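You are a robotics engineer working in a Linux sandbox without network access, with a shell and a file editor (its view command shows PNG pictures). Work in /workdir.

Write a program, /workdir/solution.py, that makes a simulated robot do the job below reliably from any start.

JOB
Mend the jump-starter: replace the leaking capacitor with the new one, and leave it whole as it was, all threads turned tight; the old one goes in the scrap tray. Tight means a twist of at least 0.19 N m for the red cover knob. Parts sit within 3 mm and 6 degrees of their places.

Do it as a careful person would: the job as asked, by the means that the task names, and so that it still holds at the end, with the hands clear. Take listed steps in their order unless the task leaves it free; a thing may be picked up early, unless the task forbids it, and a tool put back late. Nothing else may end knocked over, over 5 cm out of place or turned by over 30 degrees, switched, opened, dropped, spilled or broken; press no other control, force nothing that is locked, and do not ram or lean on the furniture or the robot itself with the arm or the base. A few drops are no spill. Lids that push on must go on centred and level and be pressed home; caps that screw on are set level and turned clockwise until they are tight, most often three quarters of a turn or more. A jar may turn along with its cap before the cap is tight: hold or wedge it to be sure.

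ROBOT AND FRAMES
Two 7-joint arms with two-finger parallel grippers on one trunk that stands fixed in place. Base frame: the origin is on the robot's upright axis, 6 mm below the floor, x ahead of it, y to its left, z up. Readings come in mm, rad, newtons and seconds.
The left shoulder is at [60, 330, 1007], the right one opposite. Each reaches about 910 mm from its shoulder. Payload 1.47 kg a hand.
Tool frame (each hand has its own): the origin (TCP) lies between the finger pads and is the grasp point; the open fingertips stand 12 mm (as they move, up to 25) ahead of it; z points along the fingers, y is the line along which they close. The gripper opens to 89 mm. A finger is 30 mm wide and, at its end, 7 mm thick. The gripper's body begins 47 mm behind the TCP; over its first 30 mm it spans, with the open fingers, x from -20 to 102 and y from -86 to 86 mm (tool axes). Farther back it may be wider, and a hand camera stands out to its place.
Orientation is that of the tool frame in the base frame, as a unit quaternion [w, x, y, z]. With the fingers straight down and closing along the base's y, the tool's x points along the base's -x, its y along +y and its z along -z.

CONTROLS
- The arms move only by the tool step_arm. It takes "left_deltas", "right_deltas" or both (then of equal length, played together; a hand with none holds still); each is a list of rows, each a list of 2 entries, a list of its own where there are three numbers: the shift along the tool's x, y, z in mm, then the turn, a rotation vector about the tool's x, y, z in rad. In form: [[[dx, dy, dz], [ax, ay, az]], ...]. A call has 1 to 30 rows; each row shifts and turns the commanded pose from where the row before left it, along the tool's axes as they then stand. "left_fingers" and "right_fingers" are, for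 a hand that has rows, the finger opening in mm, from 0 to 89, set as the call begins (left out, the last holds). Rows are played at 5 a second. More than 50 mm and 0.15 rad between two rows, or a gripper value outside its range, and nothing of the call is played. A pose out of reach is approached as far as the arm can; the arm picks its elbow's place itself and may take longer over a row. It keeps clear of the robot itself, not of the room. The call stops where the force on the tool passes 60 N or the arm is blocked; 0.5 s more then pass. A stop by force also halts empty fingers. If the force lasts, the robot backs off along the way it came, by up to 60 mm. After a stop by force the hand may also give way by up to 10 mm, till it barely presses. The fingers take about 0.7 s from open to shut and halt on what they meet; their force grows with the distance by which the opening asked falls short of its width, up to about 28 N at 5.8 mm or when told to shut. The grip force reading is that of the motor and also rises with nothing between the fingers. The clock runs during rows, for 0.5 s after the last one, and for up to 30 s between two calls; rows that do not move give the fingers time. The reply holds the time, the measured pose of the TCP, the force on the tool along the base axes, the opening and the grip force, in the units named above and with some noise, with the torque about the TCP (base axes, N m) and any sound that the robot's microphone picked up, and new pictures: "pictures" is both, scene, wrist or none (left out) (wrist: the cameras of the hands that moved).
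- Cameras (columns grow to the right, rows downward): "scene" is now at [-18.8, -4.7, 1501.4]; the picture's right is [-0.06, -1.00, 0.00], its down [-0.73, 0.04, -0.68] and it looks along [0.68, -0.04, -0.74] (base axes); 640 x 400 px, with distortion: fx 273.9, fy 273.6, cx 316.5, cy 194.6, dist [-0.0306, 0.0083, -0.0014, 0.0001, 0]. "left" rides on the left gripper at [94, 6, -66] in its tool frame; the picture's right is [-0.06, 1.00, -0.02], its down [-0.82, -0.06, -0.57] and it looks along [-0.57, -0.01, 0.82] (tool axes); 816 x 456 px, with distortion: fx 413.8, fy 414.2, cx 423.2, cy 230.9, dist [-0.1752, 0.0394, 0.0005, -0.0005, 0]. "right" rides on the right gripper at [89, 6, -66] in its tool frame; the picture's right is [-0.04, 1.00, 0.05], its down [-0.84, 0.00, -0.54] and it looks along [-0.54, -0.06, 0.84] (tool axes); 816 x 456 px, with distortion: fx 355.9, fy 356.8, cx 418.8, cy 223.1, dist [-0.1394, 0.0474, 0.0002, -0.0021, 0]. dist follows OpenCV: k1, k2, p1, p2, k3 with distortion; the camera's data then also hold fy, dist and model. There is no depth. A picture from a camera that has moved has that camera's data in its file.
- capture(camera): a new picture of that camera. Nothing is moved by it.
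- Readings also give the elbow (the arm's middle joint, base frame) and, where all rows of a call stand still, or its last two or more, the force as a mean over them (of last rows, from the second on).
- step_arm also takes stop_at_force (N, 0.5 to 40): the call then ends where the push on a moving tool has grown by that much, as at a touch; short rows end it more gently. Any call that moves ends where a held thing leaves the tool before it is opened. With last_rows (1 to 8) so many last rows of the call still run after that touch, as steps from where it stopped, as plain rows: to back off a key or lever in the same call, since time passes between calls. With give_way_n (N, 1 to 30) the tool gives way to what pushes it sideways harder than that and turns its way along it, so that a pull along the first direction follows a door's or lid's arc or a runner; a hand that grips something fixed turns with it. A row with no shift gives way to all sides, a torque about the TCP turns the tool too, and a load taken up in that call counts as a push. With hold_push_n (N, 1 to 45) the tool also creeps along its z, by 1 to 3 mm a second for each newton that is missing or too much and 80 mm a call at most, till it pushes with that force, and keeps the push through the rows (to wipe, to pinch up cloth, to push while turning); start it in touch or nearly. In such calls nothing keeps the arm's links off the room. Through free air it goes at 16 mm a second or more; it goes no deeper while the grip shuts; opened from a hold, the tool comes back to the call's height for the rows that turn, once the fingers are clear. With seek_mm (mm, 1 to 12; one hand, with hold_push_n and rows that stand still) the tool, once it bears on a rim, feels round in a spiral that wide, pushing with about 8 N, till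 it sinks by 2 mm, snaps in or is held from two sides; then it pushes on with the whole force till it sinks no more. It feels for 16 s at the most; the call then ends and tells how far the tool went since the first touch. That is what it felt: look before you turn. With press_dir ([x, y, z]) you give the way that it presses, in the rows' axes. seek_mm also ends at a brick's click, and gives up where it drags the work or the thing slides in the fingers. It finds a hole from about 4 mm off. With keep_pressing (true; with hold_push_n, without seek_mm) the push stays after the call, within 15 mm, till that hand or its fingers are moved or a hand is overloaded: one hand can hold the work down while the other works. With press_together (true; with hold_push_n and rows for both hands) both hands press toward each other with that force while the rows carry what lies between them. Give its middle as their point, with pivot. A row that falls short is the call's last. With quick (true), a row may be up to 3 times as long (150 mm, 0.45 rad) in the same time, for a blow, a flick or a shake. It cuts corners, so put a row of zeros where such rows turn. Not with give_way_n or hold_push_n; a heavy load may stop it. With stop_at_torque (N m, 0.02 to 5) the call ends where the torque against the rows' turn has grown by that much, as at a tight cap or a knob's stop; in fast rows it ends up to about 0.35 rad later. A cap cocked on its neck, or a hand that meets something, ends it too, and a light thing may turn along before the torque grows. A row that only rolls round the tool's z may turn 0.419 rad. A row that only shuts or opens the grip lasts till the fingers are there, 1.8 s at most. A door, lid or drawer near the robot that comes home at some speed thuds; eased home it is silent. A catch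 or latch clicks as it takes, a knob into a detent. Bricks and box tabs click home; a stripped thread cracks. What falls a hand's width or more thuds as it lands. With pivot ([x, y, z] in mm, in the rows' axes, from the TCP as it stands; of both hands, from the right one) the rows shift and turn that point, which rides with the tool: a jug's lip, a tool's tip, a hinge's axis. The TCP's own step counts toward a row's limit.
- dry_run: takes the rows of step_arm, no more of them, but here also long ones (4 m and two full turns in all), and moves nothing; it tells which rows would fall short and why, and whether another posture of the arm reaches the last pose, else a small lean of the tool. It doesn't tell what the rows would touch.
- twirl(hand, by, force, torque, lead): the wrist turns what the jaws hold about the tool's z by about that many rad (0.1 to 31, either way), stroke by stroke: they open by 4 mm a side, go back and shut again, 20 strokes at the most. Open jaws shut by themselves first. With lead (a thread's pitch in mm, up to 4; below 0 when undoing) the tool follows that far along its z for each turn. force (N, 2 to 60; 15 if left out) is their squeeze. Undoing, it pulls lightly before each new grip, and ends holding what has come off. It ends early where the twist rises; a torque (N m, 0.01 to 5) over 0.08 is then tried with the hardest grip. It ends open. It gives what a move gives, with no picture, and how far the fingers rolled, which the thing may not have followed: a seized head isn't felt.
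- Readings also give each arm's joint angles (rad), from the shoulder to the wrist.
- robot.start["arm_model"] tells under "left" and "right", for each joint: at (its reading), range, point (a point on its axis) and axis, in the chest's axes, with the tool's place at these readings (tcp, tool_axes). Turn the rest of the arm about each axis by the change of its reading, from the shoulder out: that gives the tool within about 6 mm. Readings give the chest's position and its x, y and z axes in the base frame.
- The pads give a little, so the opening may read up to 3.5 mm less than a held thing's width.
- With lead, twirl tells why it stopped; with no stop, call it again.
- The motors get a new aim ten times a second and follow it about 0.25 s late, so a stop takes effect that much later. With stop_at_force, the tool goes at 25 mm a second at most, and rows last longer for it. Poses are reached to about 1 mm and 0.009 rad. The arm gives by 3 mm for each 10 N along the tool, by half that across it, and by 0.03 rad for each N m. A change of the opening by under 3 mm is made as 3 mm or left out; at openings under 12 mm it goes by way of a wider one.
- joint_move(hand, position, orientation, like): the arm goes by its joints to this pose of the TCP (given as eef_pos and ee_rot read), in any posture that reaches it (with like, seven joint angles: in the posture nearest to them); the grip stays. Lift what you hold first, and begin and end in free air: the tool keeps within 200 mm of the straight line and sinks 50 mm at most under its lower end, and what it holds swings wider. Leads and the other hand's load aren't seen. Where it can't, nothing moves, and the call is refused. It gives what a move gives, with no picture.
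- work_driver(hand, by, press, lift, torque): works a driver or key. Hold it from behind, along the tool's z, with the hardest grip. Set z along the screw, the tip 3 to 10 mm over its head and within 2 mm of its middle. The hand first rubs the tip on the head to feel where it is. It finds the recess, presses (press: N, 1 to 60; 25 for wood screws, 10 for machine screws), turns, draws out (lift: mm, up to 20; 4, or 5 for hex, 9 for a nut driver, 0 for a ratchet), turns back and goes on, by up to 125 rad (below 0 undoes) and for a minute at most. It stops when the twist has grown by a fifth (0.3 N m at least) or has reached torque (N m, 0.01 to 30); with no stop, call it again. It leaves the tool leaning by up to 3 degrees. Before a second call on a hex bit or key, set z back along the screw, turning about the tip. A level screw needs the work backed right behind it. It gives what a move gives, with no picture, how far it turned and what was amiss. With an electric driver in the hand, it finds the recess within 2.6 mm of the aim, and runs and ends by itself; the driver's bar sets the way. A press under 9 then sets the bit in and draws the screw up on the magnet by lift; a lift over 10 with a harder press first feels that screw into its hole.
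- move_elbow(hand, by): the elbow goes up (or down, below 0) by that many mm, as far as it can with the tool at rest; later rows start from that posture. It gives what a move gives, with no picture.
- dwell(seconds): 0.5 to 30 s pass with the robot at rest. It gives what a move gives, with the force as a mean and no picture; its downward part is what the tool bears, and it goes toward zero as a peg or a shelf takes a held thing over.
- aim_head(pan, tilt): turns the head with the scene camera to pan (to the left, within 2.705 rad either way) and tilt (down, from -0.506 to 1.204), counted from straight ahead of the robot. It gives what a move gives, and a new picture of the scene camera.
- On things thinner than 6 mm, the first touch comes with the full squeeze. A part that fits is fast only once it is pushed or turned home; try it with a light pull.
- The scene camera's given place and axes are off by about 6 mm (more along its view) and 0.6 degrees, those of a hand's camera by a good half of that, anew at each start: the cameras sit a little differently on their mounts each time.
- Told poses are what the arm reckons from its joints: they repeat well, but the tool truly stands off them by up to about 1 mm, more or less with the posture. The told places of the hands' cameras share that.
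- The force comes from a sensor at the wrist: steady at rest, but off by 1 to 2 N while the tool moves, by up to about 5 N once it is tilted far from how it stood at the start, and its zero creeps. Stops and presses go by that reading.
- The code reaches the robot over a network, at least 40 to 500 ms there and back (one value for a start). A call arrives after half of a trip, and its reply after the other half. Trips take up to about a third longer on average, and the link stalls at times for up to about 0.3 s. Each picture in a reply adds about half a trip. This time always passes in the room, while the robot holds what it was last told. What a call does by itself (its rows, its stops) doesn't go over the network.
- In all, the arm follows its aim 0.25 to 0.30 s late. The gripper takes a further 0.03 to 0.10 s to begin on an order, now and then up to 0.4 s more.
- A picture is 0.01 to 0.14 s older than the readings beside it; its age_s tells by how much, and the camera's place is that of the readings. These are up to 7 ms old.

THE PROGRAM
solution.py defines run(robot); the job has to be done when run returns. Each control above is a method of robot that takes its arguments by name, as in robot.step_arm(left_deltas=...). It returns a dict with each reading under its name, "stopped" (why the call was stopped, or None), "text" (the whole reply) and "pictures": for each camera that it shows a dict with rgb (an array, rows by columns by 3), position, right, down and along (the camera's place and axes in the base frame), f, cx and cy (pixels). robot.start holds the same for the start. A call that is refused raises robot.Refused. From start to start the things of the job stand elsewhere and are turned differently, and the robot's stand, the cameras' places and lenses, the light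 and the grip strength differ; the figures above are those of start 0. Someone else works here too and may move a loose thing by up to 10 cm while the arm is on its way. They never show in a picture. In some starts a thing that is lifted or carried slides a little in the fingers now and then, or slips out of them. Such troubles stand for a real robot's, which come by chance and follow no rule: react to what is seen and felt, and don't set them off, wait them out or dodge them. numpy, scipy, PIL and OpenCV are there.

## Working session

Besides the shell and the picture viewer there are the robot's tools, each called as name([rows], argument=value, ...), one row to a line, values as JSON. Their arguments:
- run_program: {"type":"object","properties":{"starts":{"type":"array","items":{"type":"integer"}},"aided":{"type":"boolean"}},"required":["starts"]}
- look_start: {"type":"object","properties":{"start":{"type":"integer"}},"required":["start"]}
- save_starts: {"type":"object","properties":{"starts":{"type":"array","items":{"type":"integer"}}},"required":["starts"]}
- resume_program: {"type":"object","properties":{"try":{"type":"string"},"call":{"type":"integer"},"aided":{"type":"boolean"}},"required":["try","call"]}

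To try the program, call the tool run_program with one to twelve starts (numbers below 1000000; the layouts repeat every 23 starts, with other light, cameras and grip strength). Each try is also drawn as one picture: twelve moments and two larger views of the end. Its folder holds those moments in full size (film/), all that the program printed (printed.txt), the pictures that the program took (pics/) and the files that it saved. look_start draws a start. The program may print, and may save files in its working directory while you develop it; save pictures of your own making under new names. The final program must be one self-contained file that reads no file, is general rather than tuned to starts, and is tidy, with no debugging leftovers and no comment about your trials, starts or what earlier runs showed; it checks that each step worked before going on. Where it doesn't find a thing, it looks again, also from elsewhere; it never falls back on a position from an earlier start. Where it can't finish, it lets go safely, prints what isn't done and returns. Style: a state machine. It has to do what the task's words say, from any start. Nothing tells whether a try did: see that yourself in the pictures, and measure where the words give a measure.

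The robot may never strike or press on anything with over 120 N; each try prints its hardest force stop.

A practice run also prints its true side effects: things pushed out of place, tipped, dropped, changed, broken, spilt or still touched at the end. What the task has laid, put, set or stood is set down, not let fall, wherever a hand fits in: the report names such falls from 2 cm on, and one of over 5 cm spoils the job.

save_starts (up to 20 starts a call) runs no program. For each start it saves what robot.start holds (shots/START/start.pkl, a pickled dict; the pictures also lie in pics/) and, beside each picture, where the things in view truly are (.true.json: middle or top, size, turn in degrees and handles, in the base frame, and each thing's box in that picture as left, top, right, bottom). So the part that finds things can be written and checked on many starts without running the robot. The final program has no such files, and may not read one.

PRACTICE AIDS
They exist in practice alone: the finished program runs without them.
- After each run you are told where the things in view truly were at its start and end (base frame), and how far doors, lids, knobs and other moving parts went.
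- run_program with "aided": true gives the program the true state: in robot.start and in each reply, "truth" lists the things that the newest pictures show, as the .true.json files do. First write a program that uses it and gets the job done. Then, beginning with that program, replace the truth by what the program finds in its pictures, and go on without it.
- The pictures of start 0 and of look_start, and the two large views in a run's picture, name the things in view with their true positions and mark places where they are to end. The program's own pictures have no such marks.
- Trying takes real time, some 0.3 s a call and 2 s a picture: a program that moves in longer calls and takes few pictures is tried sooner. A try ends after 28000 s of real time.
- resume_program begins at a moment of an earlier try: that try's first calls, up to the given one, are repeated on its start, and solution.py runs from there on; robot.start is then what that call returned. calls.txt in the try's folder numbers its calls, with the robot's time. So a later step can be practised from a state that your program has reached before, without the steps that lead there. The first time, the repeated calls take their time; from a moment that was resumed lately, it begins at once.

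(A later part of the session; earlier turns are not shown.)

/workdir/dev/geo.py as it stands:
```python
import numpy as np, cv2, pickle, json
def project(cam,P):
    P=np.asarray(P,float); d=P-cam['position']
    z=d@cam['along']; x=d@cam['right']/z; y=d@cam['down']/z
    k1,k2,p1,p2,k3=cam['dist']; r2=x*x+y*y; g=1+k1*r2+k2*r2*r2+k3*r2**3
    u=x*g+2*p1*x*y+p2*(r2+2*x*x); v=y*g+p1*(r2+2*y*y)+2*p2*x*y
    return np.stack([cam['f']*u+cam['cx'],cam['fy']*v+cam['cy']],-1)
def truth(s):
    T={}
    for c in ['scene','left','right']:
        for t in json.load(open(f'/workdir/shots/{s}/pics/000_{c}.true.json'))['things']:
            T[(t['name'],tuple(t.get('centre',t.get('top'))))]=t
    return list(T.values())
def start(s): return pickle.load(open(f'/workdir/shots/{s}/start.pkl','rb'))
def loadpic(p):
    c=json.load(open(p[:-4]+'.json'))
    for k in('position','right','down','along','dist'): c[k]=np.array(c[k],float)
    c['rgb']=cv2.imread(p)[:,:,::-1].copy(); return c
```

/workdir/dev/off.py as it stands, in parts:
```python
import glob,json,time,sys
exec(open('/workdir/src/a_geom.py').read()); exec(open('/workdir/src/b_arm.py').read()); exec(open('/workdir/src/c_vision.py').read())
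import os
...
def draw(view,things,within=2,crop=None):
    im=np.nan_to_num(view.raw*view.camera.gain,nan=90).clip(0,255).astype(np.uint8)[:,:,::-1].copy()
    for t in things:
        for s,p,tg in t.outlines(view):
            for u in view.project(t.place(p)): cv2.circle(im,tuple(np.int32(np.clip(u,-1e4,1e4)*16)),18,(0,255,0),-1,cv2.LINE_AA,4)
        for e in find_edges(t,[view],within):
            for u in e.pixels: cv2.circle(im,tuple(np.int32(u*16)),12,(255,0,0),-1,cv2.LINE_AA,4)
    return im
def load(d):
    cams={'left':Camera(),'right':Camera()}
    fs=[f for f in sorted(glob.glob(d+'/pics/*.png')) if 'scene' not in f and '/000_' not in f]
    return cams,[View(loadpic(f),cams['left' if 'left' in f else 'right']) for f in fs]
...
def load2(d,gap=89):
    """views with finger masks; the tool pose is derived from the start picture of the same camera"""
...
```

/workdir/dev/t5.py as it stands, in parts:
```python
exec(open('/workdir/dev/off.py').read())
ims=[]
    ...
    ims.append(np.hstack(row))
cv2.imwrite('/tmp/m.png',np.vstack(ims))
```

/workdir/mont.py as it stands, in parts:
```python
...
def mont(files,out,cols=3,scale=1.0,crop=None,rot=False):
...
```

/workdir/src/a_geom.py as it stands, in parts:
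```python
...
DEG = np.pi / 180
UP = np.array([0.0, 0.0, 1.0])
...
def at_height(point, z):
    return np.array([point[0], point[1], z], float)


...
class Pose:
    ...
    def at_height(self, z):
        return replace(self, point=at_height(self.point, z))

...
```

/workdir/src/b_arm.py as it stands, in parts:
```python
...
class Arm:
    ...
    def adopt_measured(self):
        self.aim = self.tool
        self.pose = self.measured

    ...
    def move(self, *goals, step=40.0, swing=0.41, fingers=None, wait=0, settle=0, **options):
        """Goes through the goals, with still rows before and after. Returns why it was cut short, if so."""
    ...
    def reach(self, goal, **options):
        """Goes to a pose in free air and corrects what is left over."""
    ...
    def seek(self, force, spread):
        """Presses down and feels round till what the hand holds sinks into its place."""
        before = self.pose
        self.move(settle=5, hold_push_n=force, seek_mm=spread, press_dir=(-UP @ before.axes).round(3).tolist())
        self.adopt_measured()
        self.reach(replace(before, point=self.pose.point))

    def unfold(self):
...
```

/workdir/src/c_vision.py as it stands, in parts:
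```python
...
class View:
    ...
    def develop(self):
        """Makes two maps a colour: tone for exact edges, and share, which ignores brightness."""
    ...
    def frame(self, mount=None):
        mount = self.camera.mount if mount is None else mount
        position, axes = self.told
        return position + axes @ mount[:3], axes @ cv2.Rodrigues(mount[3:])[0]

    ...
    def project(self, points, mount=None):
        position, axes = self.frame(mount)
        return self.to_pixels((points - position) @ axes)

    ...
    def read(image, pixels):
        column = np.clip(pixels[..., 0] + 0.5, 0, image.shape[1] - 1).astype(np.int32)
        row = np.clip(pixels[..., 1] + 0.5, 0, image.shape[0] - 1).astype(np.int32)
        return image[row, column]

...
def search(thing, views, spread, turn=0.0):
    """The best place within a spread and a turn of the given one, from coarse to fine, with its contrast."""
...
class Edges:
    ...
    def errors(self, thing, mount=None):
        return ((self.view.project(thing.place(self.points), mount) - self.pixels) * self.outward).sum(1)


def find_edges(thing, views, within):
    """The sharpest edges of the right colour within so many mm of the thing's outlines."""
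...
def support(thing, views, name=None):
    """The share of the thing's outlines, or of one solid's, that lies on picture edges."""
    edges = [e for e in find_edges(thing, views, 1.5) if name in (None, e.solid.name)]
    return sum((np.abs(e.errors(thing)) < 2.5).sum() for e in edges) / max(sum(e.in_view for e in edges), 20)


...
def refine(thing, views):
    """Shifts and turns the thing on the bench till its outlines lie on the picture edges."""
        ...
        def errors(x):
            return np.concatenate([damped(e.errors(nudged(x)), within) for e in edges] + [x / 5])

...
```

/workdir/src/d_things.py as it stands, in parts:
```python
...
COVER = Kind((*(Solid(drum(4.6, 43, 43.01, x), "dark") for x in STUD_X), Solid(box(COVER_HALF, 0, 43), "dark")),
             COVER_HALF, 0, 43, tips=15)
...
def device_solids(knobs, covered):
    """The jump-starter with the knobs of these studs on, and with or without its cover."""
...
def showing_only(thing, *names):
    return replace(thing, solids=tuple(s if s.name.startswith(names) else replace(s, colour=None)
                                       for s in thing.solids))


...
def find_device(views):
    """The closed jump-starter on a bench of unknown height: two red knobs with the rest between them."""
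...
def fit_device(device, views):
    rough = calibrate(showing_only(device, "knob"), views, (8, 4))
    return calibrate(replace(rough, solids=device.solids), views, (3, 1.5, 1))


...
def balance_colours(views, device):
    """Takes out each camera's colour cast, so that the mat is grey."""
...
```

```bash
cd /workdir && python3 - <<'E'
def sub(p,a,b):
    s=open(p).read(); assert s.count(a)==1,(p,a,s.count(a)); open(p,'w').write(s.replace(a,b))
sub('src/b_arm.py','''        before = self.pose
        self.move(settle=5, hold_push_n=force, seek_mm=spread, press_dir=(-UP @ before.axes).round(3).tolist())
        self.adopt_measured()
        self.reach(replace(before, point=self.pose.point))
''','''        self.move(settle=5, hold_push_n=force, seek_mm=spread, press_dir=(-UP @ self.pose.axes).round(3).tolist())
        self.adopt_measured()
''')
E
cat > dev/t6.py <<'E'
exec(open('/workdir/dev/off.py').read())
ims=[]
def go(d,tests):
    cams,V=load2(d); dev=find_device(V[:4]); balance_colours(V[:4],dev); [v.develop() for v in V]; dev=fit_device(dev,V[:12]); print(d,dev.origin,dev.scale)
    fs=[f for f in sorted(glob.glob(d+'/pics/*.png')) if 'scene' not in f and '/000_' not in f]
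    for name,what,gap in tests:
        i=[k for k,f in enumerate(fs) if '/'+name in f][0]; v=V[i]
        if gap<89:
            v=load2(d,gap)[1][i]; v.camera=V[i].camera; 
            c=v.project(v.eye+v.frame()[1]@[-5,30,115]).astype(int); cv2.circle(v.raw,tuple(c),75,(np.nan,)*3,-1); v.develop()
        th=replace(dev,solids=device_solids((),what)) if isinstance(what,bool) else replace(dev,solids=COVER.solids,origin=at_height(what,dev.origin[2]))
        s,f=search(th,[v],15,8*DEG); r=refine(showing_only(f,'case') if isinstance(what,bool) else f,[v]); r2=refine(f,[v])
        print(name,'%.2f'%s,(f.origin-th.origin)[:2],(r.origin-th.origin)[:2],(r2.origin-th.origin)[:2],'%.2f %.2f'%((r.yaw-th.yaw)/DEG,support(r,[v])),[(e.errors(r).mean().round(1),len(e.points)) for e in find_edges(r,[v],1.5)])
        ims.append(draw(v,[r],1.5))
go('runs/017_start50',[('232',(601,45),89),('209',False,35),('228',False,89)])
go('runs/017_start53',[('242',(559,-34),89),('264',True,89),('283',True,29)])
mont(ims,'/tmp/m.png',cols=2,scale=0.75)
E
python3 dev/t6.py
```

```text
runs/017_start50 [707.48  44.13 747.49] 1.0724531910283277
232 0.82 [0.  1.2] [-0.17 -0.55] [-0.17 -0.55] -0.74 0.86 [(np.float64(-0.7), 22), (np.float64(-0.3), 22), (np.float64(-0.5), 69)]
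209 0.93 [-1.2 -0.6] [-1.25 -0.85] [-1.25 -0.85] -0.57 0.93 [(np.float64(0.3), 54)]
228 0.97 [-1.8  0.6] [-2.02  0.35] [-2.02  0.35] 0.02 1.00 [(np.float64(0.3), 53)]
runs/017_start53 [668.23 -32.7  730.71] 1.1113736174116595
242 0.92 [0.6 1.2] [0.11 0.39] [0.11 0.39] 0.28 0.93 [(np.float64(-0.5), 22), (np.float64(0.4), 22), (np.float64(-0.3), 63)]
264 0.93 [0.  1.8] [-0.19 -0.52] [ 0.19 -0.15] 0.09 0.96 [(np.float64(0.2), 71)]
283 0.81 [-1.8  1.8] [-0.04  0.01] [-0.93 -0.23] 0.17 0.94 [(np.float64(0.2), 46)]
```

View /tmp/m.png

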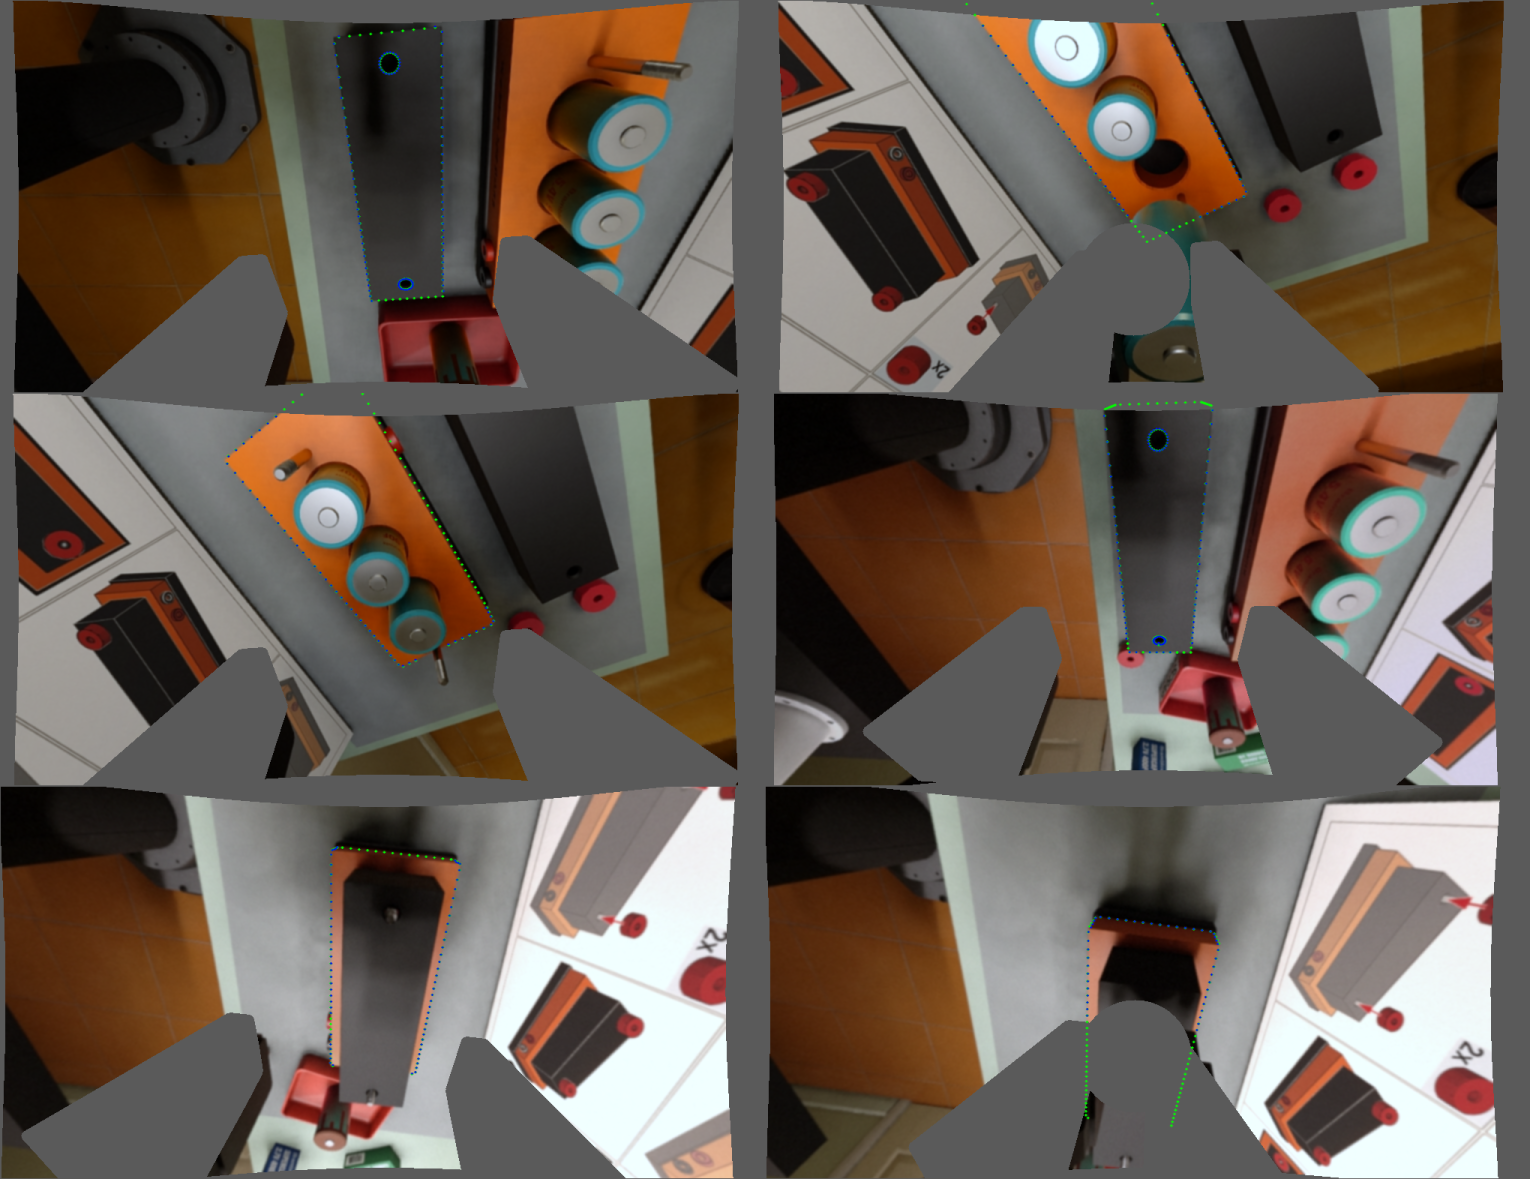

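```bash
cd /workdir && sed -n '150,175p' dev/f1.py; awk '/^touch/{f=1} f' runs/013_start3/log.txt | grep -v "   T " | cut -c1-150 | head -60; for s in 50 53; do awk '/STATE remove_knob/{print n; n=0} /stroke_and_tug/{n++} /STATE remove_cover/{print n}' runs/017_start$s/log.txt | tr '\n' ' '; grep -m1 stroke_and runs/017_start$s/log.txt | cut -c1-90; done
```

```text
            e=p.turned(-sw).raised(-sw/2/np.pi)
            st=a.move(e,swing=0.3,fingers=0,wait=2,stop_at_torque=0.14); show(a,'turn %d'%k)
            if st: break
            p=p.raised(-sw/2/np.pi)
            a.move(p,swing=0.41,fingers=42,wait=2)
            if k in(0,3): w.look((a.side,))
        a.set_fingers(42); a.move(a.pose.at_height(zh)); w.look((a.side,'scene'))
    for a in w.arms: a.move(a.rest)
touch l t440 [685.1 217.3 841.2] h140.4 l0.4 e[0.0 0.0 0.0] F[0.0 -0.1 -0.8] T[0.07 0.02 0.01] g 26.0
     | stopped in row 8 (left hand): the force on the tool changed by as much as was asked; the commanded pose now lies on the row's line, as far alon
seek l t458 [685.1 218.1 837.9] h140.6 l0.7 e[0.0 0.0 0.0] F[1.8 3.4 5.2] T[0.01 0.11 0.00] g 26.0
     | the left tool went since the first touch: [0.1, 0.7, -3.5]
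turn 0 l t462 [684.9 217.9 837.4] h-40.2 l-0.0 e[-0.2 -0.2 -0.0] F[1.7 3.4 3.3] T[-0.06 0.15 0.02] g 26.0
turn 1 l t470 [683.8 214.5 834.6] h-40.9 l-0.2 e[-1.4 -3.6 -2.3] F[-0.8 1.0 -0.3] T[0.12 -0.19 0.02] g 26.0
turn 2 l t476 [683.3 212.9 833.6] h-41.1 l-0.1 e[-1.8 -5.2 -2.8] F[0.0 -3.3 -0.8] T[0.09 -0.19 0.03] g 26.0
turn 3 l t483 [684.0 216.2 834.0] h-40.6 l-0.3 e[-1.1 -1.9 -1.9] F[-1.5 2.7 0.0] T[0.26 -0.01 0.01] g 26.0
turn 4 l t490 [684.0 214.8 834.2] h-40.6 l-0.1 e[-1.1 -3.3 -1.2] F[-0.8 1.1 -0.4] T[0.01 0.01 0.02] g 26.0
turn 5 l t496 [683.7 214.8 834.0] h-40.2 l-0.3 e[-1.4 -3.3 -0.9] F[-0.3 -0.1 -0.8] T[0.05 -0.01 -0.01] g 26.0
turn 6 l t503 [683.3 214.6 833.7] h-40.4 l-0.2 e[-1.8 -3.5 -0.7] F[0.5 -0.1 -0.6] T[0.24 -0.07 -0.03] g 26.0
turn 7 l t510 [683.2 214.3 833.9] h-40.4 l-0.3 e[-1.9 -3.8 -0.0] F[-0.6 -0.5 -0.7] T[0.30 -0.20 -0.02] g 26.0
turn 8 l t516 [683.1 214.5 833.8] h-40.5 l-0.3 e[-2.0 -3.6 0.4] F[-0.1 -0.4 -0.6] T[0.25 -0.06 -0.03] g 26.0
turn 9 l t523 [683.1 214.6 834.1] h-40.5 l-0.3 e[-2.0 -3.5 1.2] F[-0.2 -0.6 -0.4] T[0.30 -0.07 -0.02] g 26.0
turn 10 l t529 [683.2 214.6 834.1] h-40.3 l0.0 e[-1.9 -3.5 1.7] F[-0.1 -0.3 -0.8] T[0.28 -0.06 -0.02] g 26.0
turn 11 l t535 [683.7 215.1 833.4] h-40.2 l-0.1 e[-1.4 -3.0 1.5] F[-0.7 1.2 -0.7] T[0.32 -0.08 -0.02] g 26.0
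turn 12 l t540 [683.7 214.6 833.9] h118.3 l-0.1 e[0.0 0.0 0.0] F[1.0 1.0 -1.0] T[0.01 -0.12 -0.05] g 26.0
     | stopped in row 5 (left hand): the torque grew by the amount asked; the commanded pose is now the measured one
knob l t561 [552.7 48.4 750.6] h-149.7 l-0.0 e[0.7 -0.6 0.3] F[0.0 -0.2 -1.0] T[0.02 -0.01 0.01] g 26.0
touch l t578 [663.0 80.6 841.1] h127.5 l0.1 e[0.0 0.0 0.0] F[-0.3 -0.1 -0.9] T[0.03 -0.01 0.01] g 26.0
     | stopped in row 10 (left hand): the force on the tool changed by as much as was asked; the commanded pose now lies on the row's line, as far alo
seek l t595 [659.7 78.1 838.0] h127.7 l-0.4 e[0.0 0.0 0.0] F[0.3 -3.7 4.2] T[0.02 -0.14 0.03] g 26.0
     | the left tool went since the first touch: [-3.4, -2.6, -3.2]
turn 0 l t600 [659.7 77.9 837.5] h-52.0 l-0.2 e[0.0 -0.1 -0.0] F[-0.3 -3.9 3.9] T[0.15 -0.17 0.02] g 26.0
turn 1 l t607 [657.5 79.8 833.4] h-52.6 l-0.3 e[-2.2 1.8 -3.6] F[-1.1 -3.2 -0.4] T[0.09 -0.12 0.05] g 26.0
turn 2 l t613 [660.0 85.2 833.1] h-52.0 l-0.4 e[0.3 7.1 -3.4] F[1.2 2.7 -1.0] T[0.13 -0.03 0.03] g 26.0
turn 3 l t620 [659.0 81.6 833.2] h-52.1 l-0.4 e[-0.7 3.5 -2.8] F[0.5 -2.2 -1.0] T[0.03 -0.06 -0.01] g 26.0
turn 4 l t627 [658.9 81.9 833.3] h-52.0 l-0.6 e[-0.7 3.8 -2.2] F[-0.8 0.0 -1.1] T[0.15 -0.22 0.01] g 26.0
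turn 5 l t635 [658.5 81.3 833.4] h-51.7 l-0.6 e[-1.1 3.2 -1.6] F[-1.1 -2.1 -1.2] T[0.02 0.00 0.01] g 26.0
turn 6 l t642 [659.3 81.5 832.5] h-52.1 l-0.4 e[-0.4 3.4 -2.0] F[-0.6 -2.3 -1.0] T[0.12 -0.30 -0.01] g 26.0
turn 7 l t648 [659.1 81.7 833.5] h-52.0 l-0.6 e[-0.5 3.6 -0.5] F[-1.5 0.0 -1.2] T[0.07 -0.24 -0.02] g 26.0
turn 8 l t655 [659.1 82.0 833.2] h-52.0 l-0.5 e[-0.6 3.9 -0.3] F[-0.9 -0.6 -1.0] T[0.30 -0.24 -0.02] g 26.0
turn 9 l t661 [658.8 81.7 833.2] h-52.0 l-0.5 e[-0.9 3.6 0.2] F[-0.3 -0.3 -1.0] T[0.06 0.01 -0.02] g 26.0
turn 10 l t668 [659.3 81.5 833.4] h-52.0 l-0.4 e[-0.4 3.4 0.9] F[0.9 -2.6 -1.0] T[0.03 -0.02 0.02] g 26.0
turn 11 l t675 [659.1 81.8 833.0] h-51.8 l-0.5 e[-0.6 3.7 1.0] F[-0.7 -0.7 -0.9] T[0.27 -0.29 -0.03] g 26.0
turn 12 l t680 [658.7 82.7 834.3] h109.1 l0.3 e[0.0 0.0 0.0] F[-1.5 0.5 -0.7] T[0.12 -0.22 -0.03] g 26.0
     | stopped in row 5 (left hand): the torque grew by the amount asked; the commanded pose is now the measured one
 8 15 39 l t92 stroke_and_tug/remove_knob [700.5 116.4 853.7] h101.6 l-0.3 e[-0.1 -0.5 -0.9] F[0
 11 11 40 l t86 stroke_and_tug/remove_knob [664.1 42.9 839.1] h94.3 l0.1 e[-0.0 0.2 -2.0] F[1.1 -
```

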